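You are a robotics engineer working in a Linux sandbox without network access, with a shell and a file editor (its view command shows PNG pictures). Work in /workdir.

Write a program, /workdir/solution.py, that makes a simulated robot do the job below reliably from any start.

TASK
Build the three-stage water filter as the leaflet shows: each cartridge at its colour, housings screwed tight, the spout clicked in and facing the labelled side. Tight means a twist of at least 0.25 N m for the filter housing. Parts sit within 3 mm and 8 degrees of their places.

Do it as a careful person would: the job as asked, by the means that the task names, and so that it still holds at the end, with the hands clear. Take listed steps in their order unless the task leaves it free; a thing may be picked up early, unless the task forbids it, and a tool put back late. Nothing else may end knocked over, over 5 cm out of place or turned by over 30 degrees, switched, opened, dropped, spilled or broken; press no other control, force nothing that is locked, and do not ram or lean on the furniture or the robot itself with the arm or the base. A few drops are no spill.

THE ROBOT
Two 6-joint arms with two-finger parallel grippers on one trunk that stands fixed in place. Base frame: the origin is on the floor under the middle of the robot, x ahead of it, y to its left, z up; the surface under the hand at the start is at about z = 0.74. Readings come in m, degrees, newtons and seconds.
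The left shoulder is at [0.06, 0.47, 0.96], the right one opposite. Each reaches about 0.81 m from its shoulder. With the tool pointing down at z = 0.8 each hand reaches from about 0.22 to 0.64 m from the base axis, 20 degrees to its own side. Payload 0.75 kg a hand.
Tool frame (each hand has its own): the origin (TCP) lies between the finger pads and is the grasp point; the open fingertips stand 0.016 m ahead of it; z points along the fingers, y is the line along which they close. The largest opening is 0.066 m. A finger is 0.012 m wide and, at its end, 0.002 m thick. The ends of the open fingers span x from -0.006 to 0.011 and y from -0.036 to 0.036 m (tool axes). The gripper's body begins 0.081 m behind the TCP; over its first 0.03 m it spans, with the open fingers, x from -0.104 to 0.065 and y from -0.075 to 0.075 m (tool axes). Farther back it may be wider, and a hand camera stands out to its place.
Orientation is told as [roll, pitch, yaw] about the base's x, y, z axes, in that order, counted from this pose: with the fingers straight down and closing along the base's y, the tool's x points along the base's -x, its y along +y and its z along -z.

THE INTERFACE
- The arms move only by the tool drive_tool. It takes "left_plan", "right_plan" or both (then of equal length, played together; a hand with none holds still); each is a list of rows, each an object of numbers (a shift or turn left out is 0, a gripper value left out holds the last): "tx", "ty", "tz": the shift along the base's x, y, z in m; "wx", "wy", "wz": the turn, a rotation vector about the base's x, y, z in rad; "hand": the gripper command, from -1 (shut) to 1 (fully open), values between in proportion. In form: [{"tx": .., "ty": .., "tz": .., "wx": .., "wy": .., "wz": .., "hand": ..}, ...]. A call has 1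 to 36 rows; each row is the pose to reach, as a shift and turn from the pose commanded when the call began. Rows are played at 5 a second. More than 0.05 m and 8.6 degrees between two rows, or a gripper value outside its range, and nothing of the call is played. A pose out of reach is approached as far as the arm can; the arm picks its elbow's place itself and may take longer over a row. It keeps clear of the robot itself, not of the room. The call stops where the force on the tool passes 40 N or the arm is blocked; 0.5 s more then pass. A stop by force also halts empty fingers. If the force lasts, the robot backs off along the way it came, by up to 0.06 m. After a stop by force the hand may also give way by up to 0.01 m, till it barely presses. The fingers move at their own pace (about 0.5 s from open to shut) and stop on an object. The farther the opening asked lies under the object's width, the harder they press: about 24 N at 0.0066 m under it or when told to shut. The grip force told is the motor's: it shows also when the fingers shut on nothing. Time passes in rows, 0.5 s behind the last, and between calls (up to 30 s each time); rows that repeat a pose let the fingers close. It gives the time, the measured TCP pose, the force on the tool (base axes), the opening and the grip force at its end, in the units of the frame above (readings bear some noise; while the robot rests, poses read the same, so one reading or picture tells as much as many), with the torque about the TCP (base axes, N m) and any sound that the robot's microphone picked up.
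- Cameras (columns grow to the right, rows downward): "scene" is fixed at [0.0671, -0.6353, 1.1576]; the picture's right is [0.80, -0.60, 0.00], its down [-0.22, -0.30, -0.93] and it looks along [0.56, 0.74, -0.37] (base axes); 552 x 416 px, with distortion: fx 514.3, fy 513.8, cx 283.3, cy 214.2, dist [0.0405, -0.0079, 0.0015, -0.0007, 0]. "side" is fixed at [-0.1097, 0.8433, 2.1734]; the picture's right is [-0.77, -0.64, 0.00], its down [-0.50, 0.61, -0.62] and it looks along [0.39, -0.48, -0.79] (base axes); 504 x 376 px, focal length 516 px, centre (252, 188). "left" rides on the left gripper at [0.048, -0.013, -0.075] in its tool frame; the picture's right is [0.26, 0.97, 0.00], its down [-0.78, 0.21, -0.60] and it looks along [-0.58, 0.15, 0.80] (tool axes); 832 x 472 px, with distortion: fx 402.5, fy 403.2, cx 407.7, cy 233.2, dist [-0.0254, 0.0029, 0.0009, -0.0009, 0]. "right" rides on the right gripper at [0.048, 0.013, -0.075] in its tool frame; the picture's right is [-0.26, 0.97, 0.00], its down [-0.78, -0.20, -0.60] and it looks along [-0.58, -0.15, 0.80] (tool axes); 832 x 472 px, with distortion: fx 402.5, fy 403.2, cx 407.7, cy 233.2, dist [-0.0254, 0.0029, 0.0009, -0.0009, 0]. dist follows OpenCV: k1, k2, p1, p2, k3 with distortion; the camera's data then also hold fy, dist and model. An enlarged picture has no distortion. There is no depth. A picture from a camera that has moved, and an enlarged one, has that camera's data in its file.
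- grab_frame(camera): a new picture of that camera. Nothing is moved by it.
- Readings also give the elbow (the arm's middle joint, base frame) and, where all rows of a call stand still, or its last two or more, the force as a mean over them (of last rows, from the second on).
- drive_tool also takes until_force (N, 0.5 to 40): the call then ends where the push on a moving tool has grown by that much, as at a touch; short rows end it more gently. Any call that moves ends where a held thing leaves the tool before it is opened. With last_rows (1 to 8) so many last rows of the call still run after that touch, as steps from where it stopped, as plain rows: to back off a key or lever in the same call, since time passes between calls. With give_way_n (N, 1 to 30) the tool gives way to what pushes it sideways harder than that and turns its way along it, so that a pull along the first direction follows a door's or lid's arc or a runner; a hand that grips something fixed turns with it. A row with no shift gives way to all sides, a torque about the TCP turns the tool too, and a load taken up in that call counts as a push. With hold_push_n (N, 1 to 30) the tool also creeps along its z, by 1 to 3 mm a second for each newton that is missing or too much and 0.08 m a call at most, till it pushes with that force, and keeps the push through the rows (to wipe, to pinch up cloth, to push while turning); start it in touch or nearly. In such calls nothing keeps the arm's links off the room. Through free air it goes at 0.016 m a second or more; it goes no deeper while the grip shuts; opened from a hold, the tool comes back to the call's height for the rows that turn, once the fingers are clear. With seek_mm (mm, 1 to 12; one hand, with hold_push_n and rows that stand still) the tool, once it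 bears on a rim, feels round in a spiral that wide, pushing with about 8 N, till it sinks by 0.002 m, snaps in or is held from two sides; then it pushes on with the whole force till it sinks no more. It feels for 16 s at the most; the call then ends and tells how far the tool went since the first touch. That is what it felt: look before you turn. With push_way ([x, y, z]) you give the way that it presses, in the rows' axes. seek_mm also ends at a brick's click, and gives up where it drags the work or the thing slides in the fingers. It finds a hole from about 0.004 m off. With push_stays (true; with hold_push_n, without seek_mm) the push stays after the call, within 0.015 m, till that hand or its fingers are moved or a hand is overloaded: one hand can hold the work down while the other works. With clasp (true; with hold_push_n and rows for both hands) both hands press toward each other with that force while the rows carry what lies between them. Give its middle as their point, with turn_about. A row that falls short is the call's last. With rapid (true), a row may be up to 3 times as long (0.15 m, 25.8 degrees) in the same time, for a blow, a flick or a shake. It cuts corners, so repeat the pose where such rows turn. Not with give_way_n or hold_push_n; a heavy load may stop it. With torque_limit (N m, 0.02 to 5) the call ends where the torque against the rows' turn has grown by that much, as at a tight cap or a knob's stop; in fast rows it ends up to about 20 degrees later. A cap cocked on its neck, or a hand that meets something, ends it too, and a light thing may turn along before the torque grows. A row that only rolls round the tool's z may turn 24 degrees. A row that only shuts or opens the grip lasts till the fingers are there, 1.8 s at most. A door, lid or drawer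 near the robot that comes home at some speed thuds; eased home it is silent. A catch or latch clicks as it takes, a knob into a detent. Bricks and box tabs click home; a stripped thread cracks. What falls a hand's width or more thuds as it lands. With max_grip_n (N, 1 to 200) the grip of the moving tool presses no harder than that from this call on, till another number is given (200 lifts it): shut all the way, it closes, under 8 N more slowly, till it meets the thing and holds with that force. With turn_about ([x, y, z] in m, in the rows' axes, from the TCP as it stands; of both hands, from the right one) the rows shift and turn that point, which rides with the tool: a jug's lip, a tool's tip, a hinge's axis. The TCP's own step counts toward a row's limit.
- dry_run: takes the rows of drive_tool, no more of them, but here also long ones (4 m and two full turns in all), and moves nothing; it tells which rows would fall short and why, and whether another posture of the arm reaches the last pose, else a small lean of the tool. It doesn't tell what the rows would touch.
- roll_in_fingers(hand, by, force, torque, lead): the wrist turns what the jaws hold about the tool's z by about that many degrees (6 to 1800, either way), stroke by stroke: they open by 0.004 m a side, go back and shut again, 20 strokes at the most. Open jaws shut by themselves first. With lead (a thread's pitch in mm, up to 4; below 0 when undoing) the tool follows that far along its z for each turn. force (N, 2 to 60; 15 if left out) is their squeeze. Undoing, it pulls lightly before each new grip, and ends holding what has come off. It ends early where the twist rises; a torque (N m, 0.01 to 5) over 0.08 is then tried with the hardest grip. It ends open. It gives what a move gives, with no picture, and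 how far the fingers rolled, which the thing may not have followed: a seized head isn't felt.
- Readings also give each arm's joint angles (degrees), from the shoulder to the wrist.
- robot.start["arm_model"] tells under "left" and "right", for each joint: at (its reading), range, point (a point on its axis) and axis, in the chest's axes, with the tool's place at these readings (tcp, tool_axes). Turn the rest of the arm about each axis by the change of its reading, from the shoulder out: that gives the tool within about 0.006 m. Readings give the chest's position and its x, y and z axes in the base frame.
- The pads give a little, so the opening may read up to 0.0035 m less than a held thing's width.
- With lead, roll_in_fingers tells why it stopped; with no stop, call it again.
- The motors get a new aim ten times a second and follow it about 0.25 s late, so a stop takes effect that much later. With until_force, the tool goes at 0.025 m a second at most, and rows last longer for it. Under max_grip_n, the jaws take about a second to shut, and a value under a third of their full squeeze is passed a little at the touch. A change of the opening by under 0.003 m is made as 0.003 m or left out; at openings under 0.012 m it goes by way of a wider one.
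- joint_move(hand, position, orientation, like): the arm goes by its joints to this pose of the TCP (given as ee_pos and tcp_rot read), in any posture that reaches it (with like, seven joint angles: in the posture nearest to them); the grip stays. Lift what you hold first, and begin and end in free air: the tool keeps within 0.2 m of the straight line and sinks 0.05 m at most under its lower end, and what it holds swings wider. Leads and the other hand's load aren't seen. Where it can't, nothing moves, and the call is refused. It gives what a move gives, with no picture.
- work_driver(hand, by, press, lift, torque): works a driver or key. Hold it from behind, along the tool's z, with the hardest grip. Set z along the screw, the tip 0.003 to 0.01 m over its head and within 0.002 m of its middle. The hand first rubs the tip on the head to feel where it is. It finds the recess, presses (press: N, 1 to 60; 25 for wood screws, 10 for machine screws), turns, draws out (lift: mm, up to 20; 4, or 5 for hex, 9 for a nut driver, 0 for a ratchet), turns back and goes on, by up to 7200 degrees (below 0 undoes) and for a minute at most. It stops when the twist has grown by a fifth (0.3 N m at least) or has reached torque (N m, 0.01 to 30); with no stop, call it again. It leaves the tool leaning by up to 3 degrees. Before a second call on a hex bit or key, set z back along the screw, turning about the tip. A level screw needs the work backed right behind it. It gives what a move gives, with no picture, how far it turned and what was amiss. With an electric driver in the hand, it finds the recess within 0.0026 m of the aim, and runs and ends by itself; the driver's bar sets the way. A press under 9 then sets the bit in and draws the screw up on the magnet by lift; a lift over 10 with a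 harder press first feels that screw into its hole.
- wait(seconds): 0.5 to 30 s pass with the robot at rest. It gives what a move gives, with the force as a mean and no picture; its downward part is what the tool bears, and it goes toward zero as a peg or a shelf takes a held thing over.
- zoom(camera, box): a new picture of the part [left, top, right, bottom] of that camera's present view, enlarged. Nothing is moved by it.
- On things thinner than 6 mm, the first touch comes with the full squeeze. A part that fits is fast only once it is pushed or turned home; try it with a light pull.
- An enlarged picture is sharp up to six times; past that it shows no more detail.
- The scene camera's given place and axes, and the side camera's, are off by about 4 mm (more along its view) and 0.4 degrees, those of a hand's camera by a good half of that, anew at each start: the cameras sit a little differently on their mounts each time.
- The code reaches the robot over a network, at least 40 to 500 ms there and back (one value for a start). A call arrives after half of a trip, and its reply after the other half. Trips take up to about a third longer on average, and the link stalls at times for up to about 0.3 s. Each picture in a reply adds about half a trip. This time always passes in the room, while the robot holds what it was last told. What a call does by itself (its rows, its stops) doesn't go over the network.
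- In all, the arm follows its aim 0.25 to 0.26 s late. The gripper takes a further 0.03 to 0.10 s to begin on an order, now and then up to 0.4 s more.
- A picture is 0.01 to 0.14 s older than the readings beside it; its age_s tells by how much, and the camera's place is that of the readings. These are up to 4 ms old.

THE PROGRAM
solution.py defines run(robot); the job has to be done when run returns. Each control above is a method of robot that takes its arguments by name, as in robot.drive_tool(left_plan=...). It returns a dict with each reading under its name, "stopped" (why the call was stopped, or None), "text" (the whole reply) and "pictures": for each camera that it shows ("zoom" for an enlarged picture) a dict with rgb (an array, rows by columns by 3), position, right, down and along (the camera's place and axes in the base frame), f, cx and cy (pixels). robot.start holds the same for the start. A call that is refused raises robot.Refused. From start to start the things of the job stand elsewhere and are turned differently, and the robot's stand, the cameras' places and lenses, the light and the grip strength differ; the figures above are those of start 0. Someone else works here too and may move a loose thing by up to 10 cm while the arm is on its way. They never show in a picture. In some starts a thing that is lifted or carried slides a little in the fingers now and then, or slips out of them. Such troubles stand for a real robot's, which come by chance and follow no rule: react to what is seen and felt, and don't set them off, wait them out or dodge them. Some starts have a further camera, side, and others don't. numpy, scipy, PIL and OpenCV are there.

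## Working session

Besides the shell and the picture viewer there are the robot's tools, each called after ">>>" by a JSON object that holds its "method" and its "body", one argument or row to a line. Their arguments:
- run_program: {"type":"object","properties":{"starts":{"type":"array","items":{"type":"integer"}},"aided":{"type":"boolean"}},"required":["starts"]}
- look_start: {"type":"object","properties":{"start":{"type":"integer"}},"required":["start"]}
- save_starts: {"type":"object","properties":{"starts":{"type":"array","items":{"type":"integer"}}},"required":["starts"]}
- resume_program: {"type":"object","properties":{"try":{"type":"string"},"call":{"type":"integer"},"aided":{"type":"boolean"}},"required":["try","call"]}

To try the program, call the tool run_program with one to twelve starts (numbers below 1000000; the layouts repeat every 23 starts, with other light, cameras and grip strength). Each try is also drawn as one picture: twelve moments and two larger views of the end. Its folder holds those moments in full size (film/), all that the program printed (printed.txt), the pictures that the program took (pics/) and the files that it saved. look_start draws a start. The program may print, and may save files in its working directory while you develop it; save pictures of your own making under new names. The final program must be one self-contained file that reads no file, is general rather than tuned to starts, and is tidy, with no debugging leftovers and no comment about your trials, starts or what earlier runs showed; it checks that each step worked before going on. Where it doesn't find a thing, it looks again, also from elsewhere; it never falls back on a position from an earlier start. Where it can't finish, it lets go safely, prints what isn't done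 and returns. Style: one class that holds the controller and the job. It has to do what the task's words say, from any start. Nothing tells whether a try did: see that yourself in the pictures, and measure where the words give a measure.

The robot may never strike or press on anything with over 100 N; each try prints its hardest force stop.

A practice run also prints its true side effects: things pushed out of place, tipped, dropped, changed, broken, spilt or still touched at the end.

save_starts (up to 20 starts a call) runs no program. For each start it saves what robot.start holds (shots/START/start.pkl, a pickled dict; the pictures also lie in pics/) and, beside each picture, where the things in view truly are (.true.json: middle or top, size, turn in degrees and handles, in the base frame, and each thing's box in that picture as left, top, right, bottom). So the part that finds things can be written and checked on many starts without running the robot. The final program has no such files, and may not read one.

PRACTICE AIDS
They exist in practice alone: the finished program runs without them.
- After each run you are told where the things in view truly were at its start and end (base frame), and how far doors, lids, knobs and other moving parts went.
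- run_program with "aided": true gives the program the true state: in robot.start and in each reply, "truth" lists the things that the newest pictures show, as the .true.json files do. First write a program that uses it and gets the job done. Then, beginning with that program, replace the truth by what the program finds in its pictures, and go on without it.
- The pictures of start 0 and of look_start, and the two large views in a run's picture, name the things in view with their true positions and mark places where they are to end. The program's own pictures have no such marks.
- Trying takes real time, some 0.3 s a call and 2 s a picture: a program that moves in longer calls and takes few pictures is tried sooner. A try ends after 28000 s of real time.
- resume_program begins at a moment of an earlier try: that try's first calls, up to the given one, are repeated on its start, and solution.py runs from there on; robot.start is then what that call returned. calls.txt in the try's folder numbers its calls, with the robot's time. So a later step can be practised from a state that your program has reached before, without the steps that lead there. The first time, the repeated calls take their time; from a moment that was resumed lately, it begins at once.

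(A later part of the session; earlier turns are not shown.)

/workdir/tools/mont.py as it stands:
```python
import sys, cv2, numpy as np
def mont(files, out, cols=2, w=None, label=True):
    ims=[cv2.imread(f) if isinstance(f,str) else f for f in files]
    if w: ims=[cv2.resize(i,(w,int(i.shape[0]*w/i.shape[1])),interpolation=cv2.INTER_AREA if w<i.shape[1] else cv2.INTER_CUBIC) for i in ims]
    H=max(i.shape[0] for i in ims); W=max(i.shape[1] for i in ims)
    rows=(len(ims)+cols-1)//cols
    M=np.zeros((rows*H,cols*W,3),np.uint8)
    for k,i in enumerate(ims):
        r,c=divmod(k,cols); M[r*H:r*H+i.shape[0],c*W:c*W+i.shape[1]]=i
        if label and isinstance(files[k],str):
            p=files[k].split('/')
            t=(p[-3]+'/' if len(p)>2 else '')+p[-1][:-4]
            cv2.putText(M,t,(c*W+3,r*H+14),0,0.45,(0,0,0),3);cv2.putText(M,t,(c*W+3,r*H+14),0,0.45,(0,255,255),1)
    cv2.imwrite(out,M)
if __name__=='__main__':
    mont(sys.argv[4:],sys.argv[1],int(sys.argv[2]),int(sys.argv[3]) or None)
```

```bash
cd /workdir && cat dev/core.py dev/exp.py dev/off.py
```

```text
"""Builds the three-stage water filter with two arms."""
from types import SimpleNamespace as Record

import cv2
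import numpy as np
from scipy import ndimage
from scipy.spatial import cKDTree
from scipy.spatial.transform import Rotation

DEG = np.pi / 180
UP = np.array([0.0, 0.0, 1.0])
TABLE = 0.74
SIDE = {"left": 1, "right": -1}
OTHER = {"left": "right", "right": "left"}
UPPER_ARM, CRANK, FOREARM, HAND = 0.30585, 11.22 * DEG, 0.3, 0.1997
JOINT_RANGE = np.array([[-120, 120], [-60, 66], [36, 160], [-150, 150], [14, 120], [-171, 171]]) * DEG
DOWN = np.diag([-1.0, 1.0, -1.0])
WIDE = 0.066
COMPLIANCE = np.array([0.2, 0.155, 0.17, 0.7, 0.5, 1.5]) * DEG
FRICTION = np.array([0.22, 0.1, 0.15, 0.17, 0.15, 0.25]) * DEG
LOAD_FRICTION = 0.53
ERROR_SPREAD = np.r_[np.array([0.9, 0.5, 0.5, 2.5, 1.5, 2.5]) * DEG, [0.002] * 3, [0.3 * DEG] * 2,
                     [0.0025] * 3, [0.2 * DEG] * 3]
NECKS = np.array([-0.104, -0.020, 0.064])
DECK, NECK_TOP, SPIGOT_TOP = 0.028, 0.045, 0.061
DOTS = np.array([[[x + 0.015 * np.cos(k * np.pi / 3), 0.015 * np.sin(k * np.pi / 3), NECK_TOP] for k in range(6)]
                 + [[x, 0, SPIGOT_TOP]] for x in NECKS]).reshape(-1, 3)


def rot_y(a):
    c, s = np.cos(a), np.sin(a)
    return np.array([[c, 0, s], [0, 1, 0], [-s, 0, c]])


def rot_z(a):
    c, s = np.cos(a), np.sin(a)
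    return np.array([[c, -s, 0], [s, c, 0], [0, 0, 1]])


def turn(vector):
    return cv2.Rodrigues(np.asarray(vector, float))[0]


def pose(rotation=None, place=(0, 0, 0)):
    T = np.eye(4)
    if rotation is not None:
        T[:3, :3] = rotation
    T[:3, 3] = place
    return T


def inverse(T):
    return pose(T[:3, :3].T, -T[:3, :3].T @ T[:3, 3])


def apply(T, points):
    return np.asarray(points, float) @ T[:3, :3].T + T[:3, 3]


def moved(T, step):
    """T shifted by step[:3] and, if given, turned about its own origin by step[3:]."""
    return pose(turn(step[3:]) @ T[:3, :3] if len(step) > 3 else T[:3, :3], T[:3, 3] + step[:3])


def gap(A, B):
    """The step that takes pose B to pose A."""
    return np.r_[A[:3, 3] - B[:3, 3], Rotation.from_matrix(A[:3, :3] @ B[:3, :3].T).as_rotvec()]


def norm(v):
    return np.linalg.norm(v, axis=-1)


def unit(v):
    return np.asarray(v, float) / norm(v)[..., None]


def wrap(angle):
    return (angle + np.pi) % (2 * np.pi) - np.pi


def flat_pose(x):
    return pose(rot_z(x[2]), [x[0], x[1], TABLE])


def tool_axes(heading, lean, roll=0.0):
    """Tool pointing down, its tip leant toward the heading; at roll 0 the camera is underneath."""
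    return rot_z(heading) @ rot_y(np.pi - lean) @ rot_z(roll)


def linearised(function, x, step=1e-6):
    value = function(x)
    return value, np.array([(function(x + step * e) - value) / step for e in np.eye(len(x))]).T


CAMERA_MOUNT = {"left": pose(turn(np.array([-31.16, -23.97, 72.42]) * DEG), [0.0477, -0.01263, -0.0751]),
                "right": pose(turn(np.array([-25.67, -33.36, 100.77]) * DEG), [0.0477, 0.01263, -0.0751])}


def shoulder(hand):
    return np.array([0.06, 0.47 * SIDE[hand], 0.96])


def chain(hand, q):
    """Tool pose, and a point on and the direction of each joint's axis."""
    waist = rot_z(q[0])
    top = shoulder(hand)
    elbow = top + (waist @ rot_y(q[1] + CRANK))[:, 2] * UPPER_ARM
    forearm = waist @ rot_y(q[1] + q[2]) @ rot_z(q[3])
    wrist = elbow + forearm[:, 2] * FOREARM
    tool = forearm @ rot_y(q[4]) @ rot_z(q[5])
    axes = np.array([UP, waist[:, 1], waist[:, 1], forearm[:, 2], forearm[:, 1], tool[:, 2]])
    return pose(tool, wrist + tool[:, 2] * HAND), np.array([top, top, elbow, wrist, wrist, wrist]), axes


def forward(hand, q):
    return chain(hand, q)[0]


def jacobian(hand, q):
    T, points, axes = chain(hand, q)
    return np.vstack([np.cross(axes, T[:3, 3] - points).T, axes.T])


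def joints_for(hand, T):
    """Elbow-up joint angles for a tool pose; a pose out of reach gives a straight elbow."""
    w = T[:3, 3] - T[:3, 2] * HAND - shoulder(hand)
    bend = np.arccos(np.clip((w @ w - UPPER_ARM ** 2 - FOREARM ** 2) / (2 * UPPER_ARM * FOREARM), -1, 1))
    waist = np.arctan2(w[1], w[0])
    upper = np.arctan2(norm(w[:2]), w[2]) - np.arctan2(FOREARM * np.sin(bend), UPPER_ARM + FOREARM * np.cos(bend))
    M = (rot_z(waist) @ rot_y(upper + bend)).T @ T[:3, :3]
    return np.array([waist, upper - CRANK, bend + CRANK, np.arctan2(M[1, 2], M[0, 2]),
                     np.arccos(np.clip(M[2, 2], -1, 1)), np.arctan2(M[2, 1], -M[2, 0])])


def joint_margin(q):
    return min((q - JOINT_RANGE[:, 0]).min(), (JOINT_RANGE[:, 1] - q).min())


def joint_loads(hand, q, force=(0, 0, 0)):
    """Torques on the joints from the links' weight and from a force on the tool."""
    T, points, axes = chain(hand, q)
    torque = np.zeros(6)
    for load, at, carried_by in ((-7.7 * UP, 0.32 * points[1] + 0.68 * points[2], 2),
                                 (-7.3 * UP, 0.4 * points[2] + 0.6 * points[3], 3),
                                 (-7.4 * UP, apply(T, [-0.006, 0, -0.115]), 6), (force, T[:3, 3], 6)):
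        torque[:carried_by] += np.sum(axes * np.cross(at - points, load), 1)[:carried_by]
    return torque


def mount(hand, errors):
    tilt = turn(np.r_[errors[9:11], 0])
    return pose(tilt, shoulder(hand) + errors[6:9] - tilt @ shoulder(hand))


def true_tool(hand, q, errors):
    return mount(hand, errors) @ forward(hand, q + errors[:6])


def true_camera(hand, q, errors):
    return true_tool(hand, q, errors) @ moved(CAMERA_MOUNT[hand], errors[11:17])


def project(view, points, camera=None):
    camera = view.camera if camera is None else camera
    local = (np.asarray(points, float) - camera[:3, 3]) @ camera[:3, :3]
    depth = np.maximum(local[..., 2], 0.25 * norm(local))
    x, y = local[..., 0] / depth, local[..., 1] / depth
    k1, k2, p1, p2, k3 = view.dist
    r2 = x * x + y * y
    k = 1 + r2 * (k1 + r2 * (k2 + r2 * k3))
    x, y = x * k + 2 * p1 * x * y + p2 * (r2 + 2 * x * x), y * k + p1 * (r2 + 2 * y * y) + 2 * p2 * x * y
    return np.stack([view.K[0, 0] * x + view.K[0, 2], view.K[1, 1] * y + view.K[1, 2]], -1)


def rays(view, pixels):
    flat = cv2.undistortPoints(np.asarray(pixels, float).reshape(-1, 1, 2), view.K, view.dist).reshape(-1, 2)
    return np.c_[flat, np.ones(len(flat))] @ view.camera[:3, :3].T


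def on_level(view, pixels, height):
    """Where the pixels' rays meet a level plane, and the depth there."""
    directions = rays(view, pixels)
    depth = (height - view.camera[2, 3]) / directions[:, 2]
    return view.camera[:3, 3] + directions * depth[:, None], depth


def sample(image, pixels):
    pixels = np.asarray(pixels, np.float32)
    rows = pixels.reshape(-1, pixels.shape[-2], 2)
    values = cv2.remap(image, rows, None, cv2.INTER_LINEAR, borderMode=cv2.BORDER_REPLICATE)
    return values.reshape(pixels.shape[:-1] + image.shape[2:])


def dark_dots(view):
    """Small dark blobs on a pale ground, as rows of column, row and radius."""
    grey = view.rgb.mean(2)
    sigmas = 1.1 * 1.3 ** np.arange(9)
    blurred = np.array([cv2.GaussianBlur(grey, (0, 0), s) for s in sigmas])
    response = (blurred[1:] - blurred[:-1]) / (blurred[1:] + 20)
    angles = np.arange(16) * np.pi / 8
    around = np.c_[np.cos(angles), np.sin(angles)]
    dots = []
    for k, v, u in zip(*np.nonzero((response == ndimage.maximum_filter(response, 3)) & (response > 0.025))):
        radius = 1.6 * sigmas[k]
        if min(u, v, grey.shape[1] - 1 - u, grey.shape[0] - 1 - v) < radius + 1:
            continue
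        patch = response[k, v - 1:v + 2, u - 1:u + 2]
        mixed = (patch[2, 2] + patch[0, 0] - patch[2, 0] - patch[0, 2]) / 4
        curvature = np.array([[patch[1] @ [1, -2, 1], mixed], [mixed, patch[:, 1] @ [1, -2, 1]]])
        if np.linalg.det(curvature) <= 0.12 * np.trace(curvature) ** 2:
            continue
        ground = sample(view.rgb, [u, v] + around * (1.45 * radius + 1))
        colour = np.median(ground, 0)
        if blurred[0, v, u] < 0.85 * np.percentile(ground.mean(1), 25) and colour.min() > max(55, 0.7 * colour.max()):
            slope = np.array([patch[1, 2] - patch[1, 0], patch[2, 1] - patch[0, 1]]) / 2
            dots.append([*([u, v] - np.linalg.solve(curvature, slope)), radius])
    return np.array(dots).reshape(-1, 3)


def hexagons(view, dots):
    """Groups of dots that lie like a neck's six holes: middle, first spoke (complex) and the dots' numbers."""
    places, depth = on_level(view, dots[:, :2], TABLE + NECK_TOP)
    radius = dots[:, 2] * depth / view.K[0, 0]
    numbers = np.nonzero((depth < 0.6) & (radius > 0.001) & (radius < 0.0035))[0]
    z = places[numbers, 0] + 1j * places[numbers, 1]
    spokes = np.exp(1j * np.arange(6) * np.pi / 3)
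    found = []
    for i, j in cKDTree(places[numbers, :2]).query_pairs(0.019):
        for side in (1, 5):
            middle = z[i] + (z[j] - z[i]) * spokes[side]
            spoke = z[i] - middle
            for tolerance in (0.006, 0.004, 0.003):
                distance = abs((middle + spoke * spokes)[:, None] - z)
                near, nearest = distance.min(1) < tolerance, distance.argmin(1)
                if near.sum() < 4 or not 0.011 < abs(spoke) < 0.019:
                    break
                middle, spoke = np.linalg.lstsq(np.c_[np.ones(6), spokes][near], z[nearest[near]], rcond=None)[0]
            else:
                found.append((near.sum() - 300 * distance.min(1)[near].mean(), middle, spoke,
                              np.where(near, numbers[nearest], -1)))
    kept = []
    for _, *hexagon in sorted(found, key=lambda f: -f[0]):
        if all(abs(hexagon[0] - other[0]) > 0.04 for other in kept):
            kept.append(hexagon)
    return kept[:5]


def sight_base(view):
    """The camera's pose in the base's frame, from the holes in the necks; None if they aren't seen."""
    dots = dark_dots(view)
    if len(dots) < 10:
        return None
    groups, tree, best = hexagons(view, dots), cKDTree(dots[:, :2]), None
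    loose = np.diag([1 / 0.05] * 3 + [1 / 0.2] * 3)
    for middle in groups:
        for end, way in ((g, w) for g in groups if 0.065 < abs(g[0] - middle[0]) < 0.105 for w in (1, -1)):
            along = way * (end[0] - middle[0])
            origin = middle[0] - NECKS[1] * along / abs(along)
            camera = inverse(flat_pose([origin.real, origin.imag, np.angle(along)])) @ view.camera
            model, seen = np.array([(7 * neck + (k + round(np.angle(g[1] / along) * 3 / np.pi)) % 6, g[2][k])
                                    for neck, g in ((1, middle), (1 + way, end)) for k in range(6) if g[2][k] >= 0]).T
            for tolerance in (5, 3, 1.5, 1.2):
                for _ in range(3):
                    miss, J = linearised(lambda x: (project(view, DOTS[model], moved(camera, x))
                                                    - dots[seen, :2]).ravel() / 0.2, np.zeros(6))
                    information = J.T @ J + loose ** 2
                    camera = moved(camera, -np.linalg.solve(information, J.T @ miss))
                distance, nearest = tree.query(project(view, DOTS, camera))
                model = np.nonzero(distance < tolerance)[0]
                seen = nearest[model]
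                if len(model) < 10:
                    break
            else:
                labels = project(view, [[[x + s, -0.039, DECK] for s in (-0.018, 0, 0.018)] for x in NECKS], camera)
                colours = sample(view.rgb, labels)
                inside = np.all((labels > 0) & (labels < view.rgb.shape[1::-1]), -1) & (colours.max(-1) > 90)
                orange = inside & (colours[..., 2] < 0.68 * colours[..., 0]) & (colours[..., 1] < 0.82 * colours[..., 0])
                white = inside & (colours.min(-1) > 0.75 * colours.max(-1))
                score = len(model) + 2 * orange[2].sum() - 2 * orange[:2].sum() - 2 * white[2].sum()
                if (orange[2].any() or len(model) > 15) and (best is None or score > best.score):
                    spread = np.linalg.inv(information) + np.diag([0.0002 ** 2] * 3 + [(0.06 * DEG) ** 2] * 3)
                    best = Record(camera=camera, weight=np.linalg.cholesky(np.linalg.inv(spread)).T, score=score,
                                  sure=orange[2].any(), count=len(model))
    return best


class FilterBuilder:
    def __init__(self, robot):
        self.robot = robot
        self.arms = {hand: Record(errors=np.zeros(17), camera_offsets=[], weight=0.0, opening=WIDE) for hand in SIDE}
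        self.sightings, self.base_places = [], []
        self.read(robot.start)
        for hand, arm in self.arms.items():
            arm.command = arm.q.copy()

    def read(self, reply):
        self.reply = reply
        for hand, arm in self.arms.items():
            q = np.array(reply[hand + "_joint angles"])[[0, 1, 3, 4, 5, 6]] * DEG
            q[[0, 3, 5]] *= -SIDE[hand]
            axes = Rotation.from_euler("xyz", reply[hand + "_tcp_rot"], degrees=True).as_matrix() @ DOWN
            arm.read_pose = pose(axes, reply[hand + "_ee_pos"])
            weight = np.array([8.0] * 3 + [1.0] * 3)
            arm.q = q + np.linalg.lstsq(np.vstack([jacobian(hand, q) * weight[:, None], np.eye(6)]),
                                        np.r_[gap(arm.read_pose, forward(hand, q)) * weight, np.zeros(6)], rcond=None)[0]
            arm.width = reply[hand + "_width"]
        return reply

    def tool(self, hand):
        arm = self.arms[hand]
        return true_tool(hand, arm.q, arm.errors)

    def posture(self, hand, T):
        errors = self.arms[hand].errors
        return joints_for(hand, inverse(mount(hand, errors)) @ T) - errors[:6]

    def lead(self, hand, q, way, push=(0, 0, 0)):
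        """The command at which joints moving that way come to rest at q while the tool pushes so hard."""
        give = COMPLIANCE * joint_loads(hand, q, -np.asarray(push, float) - self.arms[hand].weight * UP)
        return q - give + way * (FRICTION + LOAD_FRICTION * abs(give))

    def play(self, commands, openings=None, **options):
        length = max(len(rows) for rows in commands.values())
        for hand, opening in (openings or {}).items():
            self.arms[hand].opening = opening
        for first in range(0, length, 36):
            plans = {}
            for hand, rows in commands.items():
                arm = self.arms[hand]
                rows = (list(rows) + [rows[-1]] * (length - len(rows)))[first:first + 36]
                grip = {"hand": 2 * arm.opening / WIDE - 1} if openings and hand in openings else {}
                origin = forward(hand, arm.command)
                plans[hand + "_plan"] = [dict(zip(("tx", "ty", "tz", "wx", "wy", "wz"),
                                                  gap(forward(hand, q), origin).tolist()), **grip) for q in rows]
                arm.command = rows[-1]
            if self.read(self.robot.drive_tool(**plans, **options))["stopped"]:
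                print("STOP", self.reply["stopped"])
                for hand in commands:
                    self.arms[hand].command = self.arms[hand].q.copy()
                return False
        return True

    def anchor(self, hand, q=None):
        """Sets the commanded pose outright, after a call that left it unknown."""
        arm = self.arms[hand]
        q = self.lead(hand, arm.q if q is None else q, 0)
        T = forward(hand, q)
        like = np.insert(q * [-SIDE[hand], 1, 1, -SIDE[hand], 1, -SIDE[hand]], 2, 0) / DEG
        angles = Rotation.from_matrix(T[:3, :3] @ DOWN).as_euler("xyz", degrees=True)
        self.read(self.robot.joint_move(hand=hand, position=T[:3, 3].tolist(), orientation=angles.tolist(),
                                        like=like.tolist()))
        arm.command = q

    def rows(self, hand, path, speed=1.0, push=(0, 0, 0)):
        """Commands that take the arm along a list of postures, easing in and out."""
        arm = self.arms[hand]
        dense = [arm.q]
        for q in path:
            count = int(abs(q - dense[-1]).max() / (2 * DEG)) + 1
            dense += list(np.linspace(dense[-1], q, count + 1)[1:])
        commands, way = [arm.command], np.zeros(6)
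        for before, q in zip(dense, dense[1:]):
            way = np.clip(way + (q - before) / (0.15 * DEG), -1, 1)
            commands.append(self.lead(hand, q, way, push))
        poses = [forward(hand, q) for q in commands]
        steps = np.array([gap(b, a) for a, b in zip(poses, poses[1:])])
        time = np.r_[0, np.cumsum(np.maximum(norm(steps[:, :3]) / 0.044, norm(steps[:, 3:]) / (8 * DEG)) + 1e-9)]
        count = int(time[-1] / speed) + 1
        pace = np.convolve(np.ones(count), np.ones(3 if time[-1] > 0.4 else 1))
        moments = np.cumsum(pace) / pace.sum() * time[-1]
        return list(np.array([np.interp(moments, time, joint) for joint in np.transpose(commands)]).T)

    def line(self, hand, start, end):
        step = gap(end, start)
        count = int(max(norm(step[:3]) / 0.01, norm(step[3:]) / (4 * DEG))) + 1
        return [self.posture(hand, moved(start, step * (k + 1) / count)) for k in range(count)]

    def glide(self, hand, T, speed=0.5, push=(0, 0, 0), **options):
        rows = self.rows(hand, self.line(hand, self.tool(hand), T), speed, push)
        return self.play({hand: rows + rows[-1:]}, **options)

    def swing(self, targets, speed=1.0, **options):
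        rows = {hand: self.rows(hand, [self.posture(hand, T)], speed) for hand, T in targets.items()}
        return self.play({hand: r + r[-1:] for hand, r in rows.items()}, **options)

    def grip(self, hand, opening, force=200):
        self.play({hand: [self.arms[hand].command] * 2}, {hand: opening}, max_grip_n=force)
        return self.arms[hand].width

    def settle(self, hand, T, tip=(0, 0, 0), tolerance=0.0007, tries=8):
        """Nudges the joints till a point on the tool is where pose T would have it."""
        arm, goal = self.arms[hand], self.posture(hand, T)
        for attempt in range(tries + 1):
            now = self.tool(hand)
            miss = (apply(T, tip) - apply(now, tip)) * [1, 1, 0.5]
            if attempt == tries or (norm(miss) < tolerance and norm(gap(T, now)[3:]) < 0.7 * DEG):
                return norm(miss), attempt
            error = goal - arm.q
            way = np.sign(error)
            aim = self.lead(hand, goal, way)
            aim = np.where((aim - arm.command) * way < 0.5 * abs(error), arm.command + 0.7 * error, aim)
            self.play({hand: [np.where(abs(error) > np.array([0.04, 0.1, 0.08, 0.08, 0.08, 0.25]) * DEG, aim, arm.command)] * 2})

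    def look(self, hand, box=None):
        arm = self.arms[hand]
        if box is None:
            picture = self.robot.grab_frame(camera=hand)["pictures"][hand]
        else:
            picture = self.robot.zoom(camera=hand, box=box)["pictures"]["zoom"]
        axes = Rotation.from_matrix(np.transpose([picture["right"], picture["down"], picture["along"]])).as_matrix()
        arm.camera_offsets.append(picture["position"] - apply(arm.read_pose, CAMERA_MOUNT[hand][:3, 3]))
        q = joints_for(hand, pose(axes, picture["position"] - np.median(arm.camera_offsets, 0)) @ inverse(CAMERA_MOUNT[hand]))
        K = np.array([[picture["f"], 0, picture["cx"]], [0, picture.get("fy", picture["f"]), picture["cy"]], [0, 0, 1]])
        return Record(hand=hand, q=q, camera=true_camera(hand, q, arm.errors), rgb=picture["rgb"].astype(np.float32),
                      K=K, dist=np.array(picture.get("dist", np.zeros(5)), float))

    @property
    def base(self):
        return flat_pose(self.base_places[-1])

    def calibrate(self):
        """Fits both arms' errors and the base's places to all sightings of the base."""
        x = np.r_[self.arms["left"].errors, self.arms["right"].errors, np.ravel(self.base_places)]
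        prior = np.r_[1 / ERROR_SPREAD ** 2, 1 / ERROR_SPREAD ** 2, np.zeros(len(x) - 34)]
        for _ in range(3):
            information, slope = np.diag(prior + 1e-3), prior * x
            for s in self.sightings:
                used = np.r_[np.arange(17) + 17 * (s.hand == "right"), 34 + 3 * s.place + np.arange(3)]
                miss, J = linearised(lambda v: s.weight @ gap(inverse(flat_pose(v[17:]))
                                                              @ true_camera(s.hand, s.q, v[:17]), s.camera), x[used])
                trust = 1 / (1 + miss @ miss / 40)
                s.miss = norm(miss)
                information[np.ix_(used, used)] += trust * J.T @ J
                slope[used] += trust * J.T @ miss
            x = x - np.linalg.solve(information, slope)
        self.information = information
        self.arms["left"].errors, self.arms["right"].errors = x[:17], x[17:34]
        self.base_places = list(x[34:].reshape(-1, 3))

    def note_base(self, view, anew=False):
        sighting = sight_base(view)
        if sighting is None or ((anew or not self.base_places) and not sighting.sure):
            return False
        seen = view.camera @ inverse(sighting.camera)
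        if anew or not self.base_places:
            self.base_places.append(np.r_[seen[:2, 3], np.arctan2(seen[1, 0], seen[0, 0])])
        elif norm(gap(seen, self.base)[3:]) > 20 * DEG:
            return False
        sighting.hand, sighting.q, sighting.place = view.hand, view.q, len(self.base_places) - 1
        self.sightings.append(sighting)
        self.calibrate()
        return True
from core import *
import core, pickle, time
from kin import Log, proj
np.set_printoptions(precision=2,suppress=True,linewidth=200)
class Exp(FilterBuilder):
    def __init__(s,robot):
        super().__init__(Log(robot)); s.robot.note=lambda:{h:dict(cmd=a.command.copy(),err=a.errors.copy(),q=a.q.copy(),width=a.width) for h,a in s.arms.items()}
    def truth(s,name,cam='side'):
        return [t for t in s.robot.grab_frame(camera=cam)['truth'] if name in t['name']]
    def zoomat(s,cam,X,size):
        p=s.P0[cam]; u,v=proj(p,X); H,W=p['rgb'].shape[:2]
        a=max(size/2*p['f']/np.linalg.norm(np.array(X)-p['position']),W/12); t=a*H/W
        u=np.clip(u,a,W-a); v=np.clip(v,t,H-t)
        return s.robot.zoom(camera=cam,box=[int(u-a),int(v-t),int(u+a),int(v+t)])
    def say(s,h,tag=''):
        r=s.reply; T=s.tool(h); a=s.arms[h]
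        extra=[f'{k}: {v}' for k,v in r.items() if not k.startswith(('left_','right_','chest')) and k not in('t','text','truth','pictures') and 'allow a turn' not in k and v]
        print(tag,s.robot.n,r['t'],T[:3,3]*1000,'z',T[:3,2],'w %.1f'%(a.width*1000),r[h+'_finger_force'],'F',r[h+'_contact_force'],r[h+'_ft_torque'],'lag',(a.q-a.command)/DEG,*extra)
    def home(s,h): return pose(tool_axes(0,0),[0.33,0.4*SIDE[h],1.0])
    def calviews(s,h,ctr,n=8,anew=False):
        rng=np.random.default_rng(1); v=s.look(h); Q=[]
        necks=apply(s.base,DOTS[6::7]) if s.base_places and not anew else np.array([ctr]*3)
        while len(Q)<n:
            T=pose(tool_axes(-SIDE[h]*rng.uniform(20,80)*DEG,rng.uniform(-8,45)*DEG,rng.uniform(-170,170)*DEG),np.array(ctr)*[1,1,0]+[rng.uniform(-.25,.1),SIDE[h]*rng.uniform(-.1,.25),rng.uniform(0.86,1.0)])
            q=s.posture(h,T)
            if joint_margin(q)<4*DEG: continue
            pts=apply(T,[[0,0,.02],[-.11,0,-.08],[.07,0,-.07],[0,.08,-.08],[0,-.08,-.08]])
            if (pts[:,2]<0.84).any() or ((pts[:,1]<-0.13)&(pts[:,2]<0.92)).any() or ((pts[:,1]>0.28)&(pts[:,2]<0.89)).any() or (pts[:,0]>0.68).any() or (pts[:,0]<0.2).any(): continue
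            C=T@CAMERA_MOUNT[h]; uv=project(v,necks,C)
            if h=='left': uv[:,0]=816-uv[:,0]
            vis=(uv[:,1]>40)&(uv[:,0]>140)&(uv[:,0]<700)&((uv[:,1]<100)|((uv[:,0]<500)&(uv[:,1]<160))|((uv[:,0]>310)&(uv[:,0]<520)&(uv[:,1]<400)))
            if vis.sum()<3 or np.linalg.norm(C[:3,3]-ctr)>0.3: continue
            Q.append((q[5],T))
        for _,T in sorted(Q,key=lambda t:t[0]):
            s.swing({h:T}); ok=s.note_base(s.look(h),anew); anew=anew and not ok
        print(h,[(x.count,round(x.miss,1)) for x in s.sightings if x.hand==h],s.arms[h].errors[:6]/DEG,s.arms[h].errors[11:14]*1000,s.base_places[-1]*[1000,1000,1/DEG])
        s.glide(h,pose(s.tool(h)[:3,:3],[0.35,0.2*SIDE[h],1.0]),1); s.swing({h:s.home(h)})
    def dump(s,name):
        pickle.dump({k:v for k,v in s.__dict__.items() if k!='robot'},open(f'/workdir/tmp/{name}.pkl','wb')); print('DUMP',name,s.robot.n)
    def load(s,name):
        s.__dict__.update(pickle.load(open(f'/workdir/tmp/{name}.pkl','rb'))); s.read(s.robot.wait(seconds=0.5))
    def radial(s,h,p): d=np.asarray(p)-shoulder(h); return np.arctan2(d[1],d[0])
import sys; sys.path[:0]=['/workdir/dev','/workdir/tools']
from core import *
import kin, pickle, glob
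from mont import mont
np.set_printoptions(precision=2,suppress=True,linewidth=200)
def views(run):
    out={}
    for p in kin.runpics('/workdir/runs/'+run):
        h=p['cam']
        if h not in SIDE: continue
        P=kin.loadpic(p['file']); n=p['e']['note'][h]
        K=np.array([[P["f"],0,P["cx"]],[0,P.get("fy",P["f"]),P["cy"]],[0,0,1]])
        out[int(p['file'].split('/')[-1][:3])]=Record(hand=h,q=n['q'],camera=true_camera(h,n['q'],n['err']),tool=true_tool(h,n['q'],n['err']),width=n['width'],rgb=P['rgb'].astype(np.float32),K=K,dist=np.array(P.get('dist',np.zeros(5)),float))
    return out
def tri(obs):
    A=0;b=0
    for v,uv in obs:
        d=unit(rays(v,uv)[0]); M=np.eye(3)-np.outer(d,d); A=A+M; b=b+M@v.camera[:3,3]
    return np.linalg.solve(A,b)
def crop(v,box,k,pts=(),grid=0):
    l,t,r,b=box; im=cv2.resize(np.clip(v.rgb,0,255).astype(np.uint8)[t:b,l:r,::-1],None,fx=k,fy=k,interpolation=cv2.INTER_CUBIC)
    for u,w in np.reshape(pts,(-1,2)): cv2.circle(im,(int((u-l+.5)*k),int((w-t+.5)*k)),1,(0,255,0),-1)
    if grid:
        for u in range(l//grid*grid+grid,r,grid): cv2.putText(im,'|%d'%u,(int((u-l+.5)*k)-2,12),0,.4,(0,0,255),1)
        for w in range(t//grid*grid+grid,b,grid): cv2.putText(im,'-%d'%w,(0,int((w-t+.5)*k)+4),0,.4,(0,0,255),1)
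    return im
```

View /workdir/start0/pics/000_scene.png

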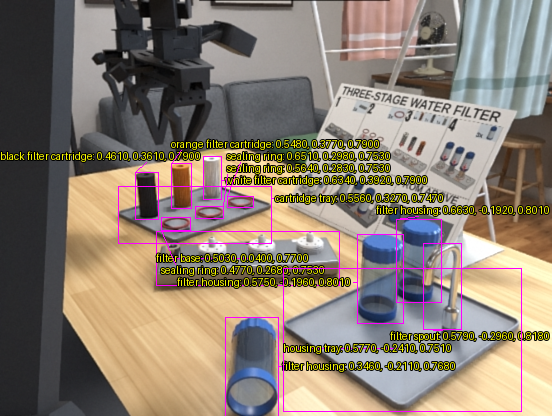

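View /workdir/start0/pics/000_left.png

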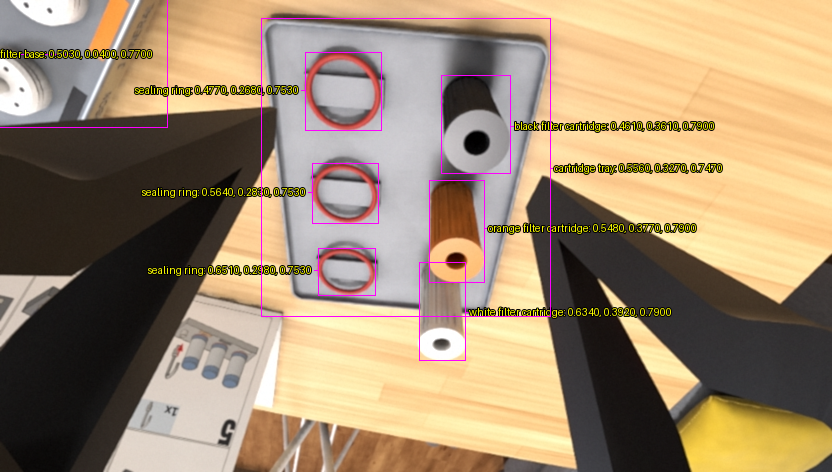

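View /workdir/start0/pics/000_right.png

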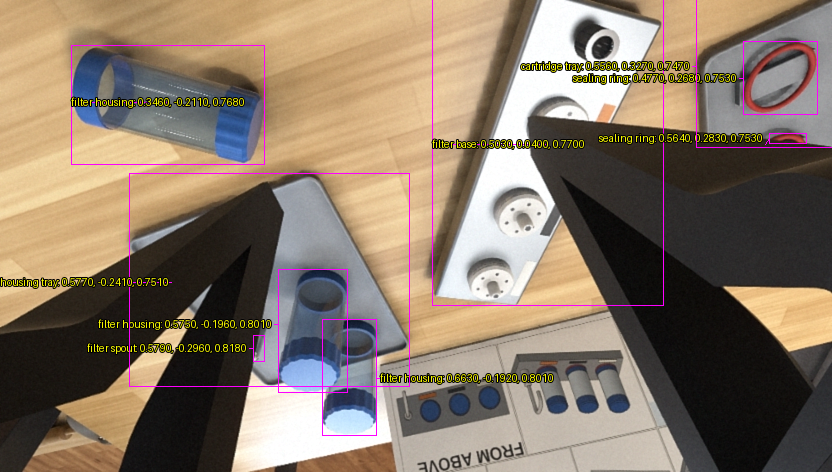

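```bash
cd /workdir && cat dev/kin.py && cat solution.py && ls runs tmp && cat tools/truth.py && python3 tools/truth.py
```

```text
import numpy as np, pickle, time
from scipy.spatial.transform import Rotation as Rot
np.set_printoptions(precision=4,suppress=True,linewidth=200)
D=np.pi/180
SIDE={'left':1,'right':-1}
L1=0.30585; A1=11.22*D; L2=0.3; L3=0.1997
def Rx(a): c,s=np.cos(a),np.sin(a); return np.array([[1,0,0],[0,c,-s],[0,s,c]])
def Ry(a): c,s=np.cos(a),np.sin(a); return np.array([[c,0,s],[0,1,0],[-s,0,c]])
def Rz(a): c,s=np.cos(a),np.sin(a); return np.array([[c,-s,0],[s,c,0],[0,0,1]])
DOWN=np.diag([-1.,1,-1])
def pose(R,p):
    T=np.eye(4);T[:3,:3]=R;T[:3,3]=p;return T
def inv(T): return pose(T[:3,:3].T,-T[:3,:3].T@T[:3,3])
def rv(R): return Rot.from_matrix(R).as_rotvec()
def ex(w): return Rot.from_rotvec(w).as_matrix()
def shoulder(h): return np.array([0.06,0.47*SIDE[h],0.96])
def fk(h,q):
    R1=Rz(q[0]); e=shoulder(h)+R1@Ry(q[1]+A1)@[0,0,L1]
    R3=R1@Ry(q[1]+q[2]); w=e+R3[:,2]*L2
    R=R3@Rz(q[3])@Ry(q[4])@Rz(q[5])
    return pose(R,w+R[:,2]*L3)
def jac(h,q):
    R1=Rz(q[0]); s=shoulder(h); e=s+R1@Ry(q[1]+A1)@[0,0,L1]
    R3=R1@Ry(q[1]+q[2]); w=e+R3[:,2]*L2; R4=R3@Rz(q[3]); R=R4@Ry(q[4]); p=w+R[:,2]*L3
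    ax=np.array([[0,0,1],R1[:,1],R1[:,1],R3[:,2],R4[:,1],R[:,2]]); pt=np.array([s,s,e,w,w,w])
    return np.vstack([np.cross(ax,p-pt).T,ax.T])
def ik(h,T):
    w=T[:3,3]-T[:3,2]*L3-shoulder(h); r=np.hypot(w[0],w[1]); d=np.linalg.norm(w)
    c=(d*d-L1*L1-L2*L2)/(2*L1*L2)
    if abs(c)>1: return None
    b=np.arccos(c); q0=np.arctan2(w[1],w[0])
    u=np.arctan2(r,w[2])-np.arctan2(L2*np.sin(b),L1+L2*np.cos(b))
    M=(Rz(q0)@Ry(u+b)).T@T[:3,:3]
    return np.array([q0,u-A1,b+A1,np.arctan2(M[1,2],M[0,2]),np.arccos(np.clip(M[2,2],-1,1)),np.arctan2(M[2,1],-M[2,0])])
def readq(r,h):
    q=np.array(r[h+'_joint angles'])[[0,1,3,4,5,6]]*D
    if h=='left': q*=[-1,1,1,-1,1,-1]
    return q
def readT(r,h): return pose(Rot.from_euler('xyz',r[h+'_tcp_rot'],degrees=True).as_matrix()@DOWN,r[h+'_ee_pos'])
def diff(A,B): return np.r_[A[:3,3]-B[:3,3],rv(A[:3,:3]@B[:3,:3].T)]
def fineq(r,h):
    q=readq(r,h); T=readT(r,h); J=jac(h,q); W=np.array([1/4e-5]*3+[1/(0.04*D)]*3)
    s=shoulder(h); e=s+Rz(q[0])@Ry(q[1]+A1)@[0,0,L1]
    A=np.vstack([J*W[:,None],np.eye(6)/(0.04*D)]); b=np.r_[diff(T,fk(h,q))*W,np.zeros(6)]
    return q+np.linalg.lstsq(A,b,rcond=None)[0]
def tool(az,tilt,roll): return Rz(az*D)@Ry(np.pi-tilt*D)@Rz(roll*D)
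class Log:
    def __init__(s,robot): s.r=robot; s.start=robot.start; s.Refused=robot.Refused; s.log=[]; s.n=0; s.t0=time.time(); s.note=None
    def __getattr__(s,name):
        def f(**kw):
            s.n+=1
            r=getattr(s.r,name)(**kw)
            d={k:v for k,v in r.items() if k!='pictures'}; d['cams']={c:{k:v for k,v in p.items() if k!='rgb'} for c,p in r.get('pictures',{}).items()}
            s.log.append(dict(n=s.n,call=name,kw=kw,r=d,wall=time.time()-s.t0,note=s.note() if s.note else None)); return r
        return f
    def save(s): pickle.dump(s.log,open('log.pkl','wb'))
class Simple:
    def __init__(s,robot):
        s.r=Log(robot); s.last=robot.start; s.cmd={h:readT(robot.start,h) for h in SIDE}
        s.r.note=lambda:{h:s.cmd[h].copy() for h in SIDE}
    def jm(s,h,T):
        s.cmd[h]=T.copy()
        s.last=s.r.joint_move(hand=h,position=T[:3,3].tolist(),orientation=Rot.from_matrix(T[:3,:3]@DOWN).as_euler('xyz',degrees=True).tolist()); return s.last
    def play(s,paths,hand=None,**kw):
        n=max(len(p) for p in paths.values())
        for i in range(0,n,36):
            plans={}
            for h,p in paths.items():
                p=(list(p)+[p[-1]]*(n-len(p)))[i:i+36]
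                plans[h+'_plan']=[dict(zip(('tx','ty','tz','wx','wy','wz'),map(float,diff(T,s.cmd[h]))),**({} if hand is None else dict(hand=float(hand/0.033-1)))) for T in p]
                s.cmd[h]=p[-1].copy()
            s.last=s.r.drive_tool(**plans,**kw)
            if s.last['stopped']: print('STOP',s.last['stopped']); break
        return s.last
    def jpath(s,h,q1,speed=1):
        q0=ik(h,s.cmd[h]); n=1
        while True:
            P=[fk(h,q0+(q1-q0)*i/n) for i in range(n+1)]
            d=np.array([diff(a,b) for a,b in zip(P[1:],P)])
            if np.linalg.norm(d[:,:3],axis=1).max()<0.04*speed and np.linalg.norm(d[:,3:],axis=1).max()<8*D*speed: return P[1:]
            n+=1
    def goq(s,speed=1,**q): return s.play({h:s.jpath(h,v,speed) for h,v in q.items()})
    def line(s,h,T,step=0.02,**kw):
        d=diff(T,s.cmd[h]); n=max(1,int(np.ceil(max(np.linalg.norm(d[:3])/step,np.linalg.norm(d[3:])/(7*D))))); T0=s.cmd[h]
        return s.play({h:[pose(ex(d[3:]*i/n)@T0[:3,:3],T0[:3,3]+d[:3]*i/n) for i in range(1,n+1)]},**kw)
def proj(p,X):
    X=np.asarray(X,float)-p['position']; z=X@np.asarray(p['along']); x=X@np.asarray(p['right'])/z; y=X@np.asarray(p['down'])/z
    if p.get('dist') is not None:
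        k1,k2,p1,p2,k3=p['dist']; r2=x*x+y*y; k=1+r2*(k1+r2*(k2+r2*k3))
        x,y=x*k+2*p1*x*y+p2*(r2+2*x*x),y*k+p1*(r2+2*y*y)+2*p2*x*y
    return np.stack([p['f']*x+p['cx'],p.get('fy',p['f'])*y+p['cy']],-1)
def zoomat(c,cam,X,size):
    p=c.r.start['pictures'][cam]; u,v=proj(p,X); H,W=p['rgb'].shape[:2]
    s=max(size/2*p['f']/np.linalg.norm(np.array(X)-p['position']),W/12); t=s*H/W
    u=np.clip(u,s,W-s); v=np.clip(v,t,H-t)
    return c.r.zoom(camera=cam,box=[int(u-s),int(v-t),int(u+s),int(v+t)])
def camT(p): 
    R=np.array([p['right'],p['down'],p['along']],float).T; U,_,V=np.linalg.svd(R); return pose(U@V,p['position'])
LIM=np.array([[-175,175],[-104,70],[20,178],[-175,175],[-105,126],[-175,175]])*D
import cv2, json, glob
def loadpic(f):
    p=json.load(open(f[:-4]+'.json')); p={k:(np.array(v,float) if isinstance(v,list) else v) for k,v in p.items()}; p['rgb']=cv2.imread(f)[:,:,::-1].copy(); return p
def rays(p,uv):
    uv=np.asarray(uv,float).reshape(-1,1,2); K=np.array([[p['f'],0,p['cx']],[0,p.get('fy',p['f']),p['cy']],[0,0,1]])
    n=cv2.undistortPoints(uv,K,np.array(p['dist']) if p.get('dist') is not None else None).reshape(-1,2)
    return n[:,:1]*p['right']+n[:,1:]*p['down']+p['along']
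def onz(p,uv,z):
    d=rays(p,uv); return p['position']+d*((z-p['position'][2])/d[:,2:])
def tri(obs):
    A=0;b=0
    for p,uv in obs:
        d=rays(p,uv)[0]; d/=np.linalg.norm(d); M=np.eye(3)-np.outer(d,d); A=A+M; b=b+M@p['position']
    return np.linalg.solve(A,b)
def runpics(run):
    L=pickle.load(open(run+'/log.pkl','rb')); F=sorted((f for f in glob.glob(run+'/pics/*.png') if '/000_' not in f),key=lambda f:int(f.split('/')[-1].split('_')[0])); out=[]; last=None; F=F[len(F)-sum(e['call'] in('grab_frame','zoom') for e in L):]
    for e in L:
        if 't' in e['r']: last=e
        if e['call'] in('grab_frame','zoom'): out.append(dict(file=F[len(out)],cam=e['kw']['camera'],call=e['call'],r=last['r'] if last else None,e=e))
    return out
import sys; sys.path.insert(0,'/workdir/dev')
from exp import *
def run(robot):
    c=Exp(robot); c.load('a14')
    def jm(hand,q):
        T = forward(hand, q)
        like = np.insert(q * [-SIDE[hand], 1, 1, -SIDE[hand], 1, -SIDE[hand]], 2, 0) / DEG
        angles = Rotation.from_matrix(T[:3, :3] @ DOWN).as_euler("xyz", degrees=True)
        c.read(c.robot.joint_move(hand=hand, position=T[:3, 3].tolist(), orientation=angles.tolist(), like=like.tolist())); c.arms[hand].command=q
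    try:
        h='right'; a=c.arms[h]
        c.swing({'right':pose(tool_axes(55*DEG,10*DEG),[0.40,-0.03,0.92])})
        E=np.eye(6)*DEG
        for j,step,n in ((5,0.25,10),(4,0.1,12),(0,0.07,12),(2,0.25,12),(1,0.2,12)):
            c0=a.command.copy(); out=[]; t=c.reply['t']
            for k in list(range(1,n+1))+list(range(n-1,-1,-1)):
                jm(h,c0+E[j]*step*k); out.append((a.q-c0)[[j,4]]/DEG)
            print(j,round(c.reply['t']-t),':',' '.join('%.2f'%x[0] for x in out))
            if j in(1,2): print('    wrist',' '.join('%.2f'%x[1] for x in out))
    finally: c.robot.save()
runs:
002_start0
003_start0
004_start2
005_start2
006_start14
006_start4
006_start8
007_start14
008_start14
009_start14
010_start14
011_start14
012_start14
013_start14
014_start14
015_start14
016_start14

tmp:
a.png
a14.pkl
b.png
b14.pkl
c1.py
c14.pkl
c2.py
c3.py
c4.py
c5.py
cal.pkl
d14.pkl
f1.py
f14.pkl
g.py
g2.py
lin.pkl
t1.py
top.py
import json,glob,pickle
def truth(s):
    d={}
    for f in glob.glob(f'/workdir/shots/{s}/pics/*.true.json'):
        for t in json.load(open(f))['things']:
            d[(t['name'],tuple(t['centre']))]=t
    return sorted(d.values(),key=lambda t:t['name'])
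if __name__=='__main__':
  for s in range(20):
    st=pickle.load(open(f'/workdir/shots/{s}/start.pkl','rb'))
    print(s, list(st['pictures']), st['pictures']['scene']['position'])
    print('   '+'; '.join(f"{t['name'].replace('filter ','').replace('cartridge','c').replace('sealing ','')} {t['centre'][0]:.2f},{t['centre'][1]:.2f}"+(f" y{t['yaw']:.0f}" if t['tilt']>5 or t['name'].split()[-1] in('base','tray','spout') else '')+(f" T{t['tilt']}" if t['tilt']>5 else '') for t in truth(s)))
0 ['scene', 'right', 'left', 'side'] [ 0.0671 -0.6353  1.1576]
   black c 0.46,0.36; c tray 0.56,0.33 y-80; base 0.50,0.04 y151; housing 0.35,-0.21 y-125 T90; housing 0.57,-0.20; housing 0.66,-0.19; spout 0.58,-0.30 y-87; housing tray 0.58,-0.24 y-87; orange c 0.55,0.38; ring 0.48,0.27; ring 0.56,0.28; ring 0.65,0.30; white c 0.63,0.39
1 ['scene', 'right', 'left', 'side'] [0.0171 1.1055 1.3677]
   black c 0.46,0.40; base 0.52,0.01 y-13; housing 0.47,-0.30 y87 T90; housing 0.57,-0.24; housing 0.65,-0.23; spout 0.57,-0.34 y-87; orange c 0.55,0.42; ring 0.48,0.31; ring 0.56,0.32; ring 0.65,0.34; white c 0.63,0.43
2 ['scene', 'right', 'left', 'side'] [ 0.1403 -0.7084  1.1381]
   black c 0.48,0.41; c tray 0.57,0.36 y-93; base 0.56,0.04 y94; housing 0.47,-0.24 y-103 T90; housing 0.58,-0.22; housing 0.67,-0.23; spout 0.57,-0.32 y-93; housing tray 0.57,-0.27 y-93; orange c 0.57,0.41; ring 0.48,0.32; ring 0.57,0.32; ring 0.66,0.31; white c 0.66,0.41
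3 ['scene', 'right', 'left', 'side'] [ 0.2227 -0.8179  1.1664]
   black c 0.47,0.32; c tray 0.55,0.26 y-98; base 0.52,-0.02 y179; housing 0.40,-0.33 y83 T90; housing 0.58,-0.31; housing 0.67,-0.32; spout 0.57,-0.41 y-94; housing tray 0.58,-0.36 y-94; orange c 0.56,0.31; ring 0.46,0.23; ring 0.55,0.21; ring 0.63,0.20; white c 0.65,0.29
4 ['scene', 'right', 'left', 'side'] [ 0.197  -1.0984  1.1258]
   black c 0.48,0.43; base 0.48,-0.00 y-146; housing 0.47,-0.21; housing 0.56,-0.21; housing 0.64,-0.20; spout 0.56,-0.31 y-87; orange c 0.57,0.43; ring 0.49,0.33; ring 0.58,0.34; ring 0.66,0.34; white c 0.66,0.43
5 ['scene', 'right', 'left', 'side'] [-0.802   1.2913  1.6299]
   black c 0.47,0.33; base 0.48,-0.08 y11; housing 0.40,-0.31 y97 T90; housing 0.58,-0.32; housing 0.67,-0.32; spout 0.58,-0.42 y-91; orange c 0.55,0.33; ring 0.46,0.24; ring 0.55,0.23; ring 0.64,0.23; white c 0.64,0.33
6 ['scene', 'right', 'left', 'side'] [-0.0853 -0.9698  1.22  ]
   black c 0.47,0.39; base 0.52,0.08 y-9; housing 0.47,-0.29 y84 T90; housing 0.57,-0.22; housing 0.66,-0.23; spout 0.56,-0.32 y-96; orange c 0.56,0.38; ring 0.47,0.29; ring 0.56,0.28; ring 0.64,0.28; white c 0.65,0.37
7 ['scene', 'right', 'left', 'side'] [ 0.2069 -0.7646  1.1009]
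   black c 0.47,0.43; c tray 0.56,0.37 y-94; base 0.60,0.04 y71; housing 0.49,-0.26 y2 T90; housing 0.55,-0.24; housing 0.63,-0.25; spout 0.53,-0.34 y-98; housing tray 0.54,-0.28 y-98; orange c 0.56,0.42; ring 0.46,0.33; ring 0.55,0.33; ring 0.64,0.32; white c 0.65,0.41
8 ['scene', 'right', 'left', 'side'] [ 0.0285 -1.0969  1.3152]
   black c 0.48,0.37; base 0.50,0.02 y-57; housing 0.48,-0.26; housing 0.57,-0.28; housing 0.65,-0.29; spout 0.55,-0.38 y-100; housing tray 0.56,-0.32 y-100; orange c 0.57,0.37; ring 0.48,0.28; ring 0.56,0.27; ring 0.65,0.27; white c 0.66,0.36
9 ['scene', 'right', 'left', 'side'] [-0.3021 -1.7196  1.295 ]
   black c 0.47,0.34; base 0.53,-0.05 y63; housing 0.45,-0.34 y90 T90; housing 0.55,-0.30; housing 0.64,-0.30; spout 0.54,-0.40 y-95; orange c 0.56,0.33; ring 0.46,0.25; ring 0.55,0.24; ring 0.64,0.23; white c 0.65,0.32
10 ['scene', 'right', 'left', 'side'] [ 0.085  -0.778   1.1676]
   black c 0.46,0.32; base 0.52,-0.04 y-112; housing 0.40,-0.31 y-101 T90; housing 0.58,-0.29; housing 0.67,-0.29; spout 0.58,-0.39 y-88; housing tray 0.58,-0.34 y-88; orange c 0.55,0.32; ring 0.47,0.22; ring 0.55,0.23; ring 0.64,0.23; white c 0.64,0.33
11 ['scene', 'right', 'left', 'side'] [-0.3909  0.8253  1.4595]
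   black c 0.46,0.41; c tray 0.55,0.38 y-81; base 0.52,0.04 y-41; housing 0.45,-0.25 y-93 T90; housing 0.55,-0.21; housing 0.64,-0.21; spout 0.55,-0.31 y-91; orange c 0.54,0.43; ring 0.47,0.32; ring 0.56,0.34; ring 0.65,0.35; white c 0.63,0.44
12 ['scene', 'right', 'left', 'side'] [0.0869 0.7724 1.1458]
   black c 0.47,0.41; c tray 0.55,0.35 y-94; base 0.56,0.07 y152; housing 0.48,-0.22 y-115 T90; housing 0.57,-0.21; housing 0.66,-0.22; spout 0.56,-0.30 y-97; housing tray 0.57,-0.25 y-97; orange c 0.56,0.40; ring 0.46,0.31; ring 0.55,0.31; ring 0.64,0.30; white c 0.64,0.39
13 ['scene', 'right', 'left', 'side'] [-0.1479  1.5077  1.2693]
   black c 0.46,0.41; c tray 0.55,0.37 y-85; base 0.57,0.04 y-113; housing 0.47,-0.22; housing 0.56,-0.23; housing 0.65,-0.24; spout 0.55,-0.33 y-97; orange c 0.54,0.42; ring 0.46,0.32; ring 0.55,0.32; ring 0.64,0.33; white c 0.63,0.42
14 ['scene', 'right', 'left', 'side'] [ 0.101  -1.0934  1.1315]
   black c 0.46,0.37; c tray 0.56,0.33 y-86; base 0.47,0.03 y-166; housing 0.40,-0.26 y-97 T90; housing 0.58,-0.23; housing 0.67,-0.23; spout 0.58,-0.33 y-90; housing tray 0.58,-0.27 y-90; orange c 0.55,0.38; ring 0.47,0.28; ring 0.56,0.28; ring 0.65,0.29; white c 0.64,0.39
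15 ['scene', 'right', 'left', 'side'] [ 0.1181 -0.7735  1.3568]
   black c 0.49,0.32; base 0.49,-0.00 y32; housing 0.46,-0.38 y114 T90; housing 0.54,-0.32; housing 0.63,-0.31; spout 0.55,-0.42 y-82; orange c 0.58,0.31; ring 0.48,0.23; ring 0.57,0.22; ring 0.65,0.21; white c 0.66,0.30
16 ['scene', 'right', 'left', 'side'] [-0.0623 -0.8865  1.2308]
   black c 0.48,0.44; c tray 0.56,0.38 y-99; base 0.54,0.10 y28; housing 0.39,-0.20 y-105 T90; housing 0.58,-0.22; housing 0.67,-0.21; spout 0.58,-0.32 y-87; orange c 0.57,0.42; ring 0.47,0.34; ring 0.56,0.33; ring 0.64,0.32; white c 0.66,0.41
17 ['scene', 'right', 'left', 'side'] [0.2733 0.7492 1.2433]
   black c 0.48,0.35; c tray 0.56,0.29 y-99; base 0.51,-0.01 y-34; housing 0.42,-0.31; housing 0.56,-0.27; housing 0.64,-0.27; spout 0.56,-0.37 y-88; housing tray 0.56,-0.32 y-88; orange c 0.57,0.34; ring 0.47,0.26; ring 0.56,0.24; ring 0.64,0.23; white c 0.66,0.32
18 ['scene', 'right', 'left', 'side'] [ 0.1724 -0.8065  1.1125]
   black c 0.49,0.37; c tray 0.57,0.32 y-95; base 0.49,0.02 y-116; housing 0.47,-0.35 y-72 T90; housing 0.56,-0.28; housing 0.65,-0.28; spout 0.56,-0.38 y-91; housing tray 0.56,-0.33 y-91; orange c 0.57,0.37; ring 0.48,0.28; ring 0.57,0.27; ring 0.66,0.26; white c 0.66,0.36
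19 ['scene', 'right', 'left', 'side'] [-0.0116  1.0052  1.4427]
   black c 0.52,0.36; c tray 0.61,0.32 y-83; base 0.53,0.03 y-5; housing 0.50,-0.32 y-109 T90; housing 0.61,-0.29; housing 0.70,-0.31; spout 0.59,-0.39 y-104; orange c 0.60,0.37; ring 0.53,0.26; ring 0.61,0.27; ring 0.70,0.28; white c 0.69,0.38
```

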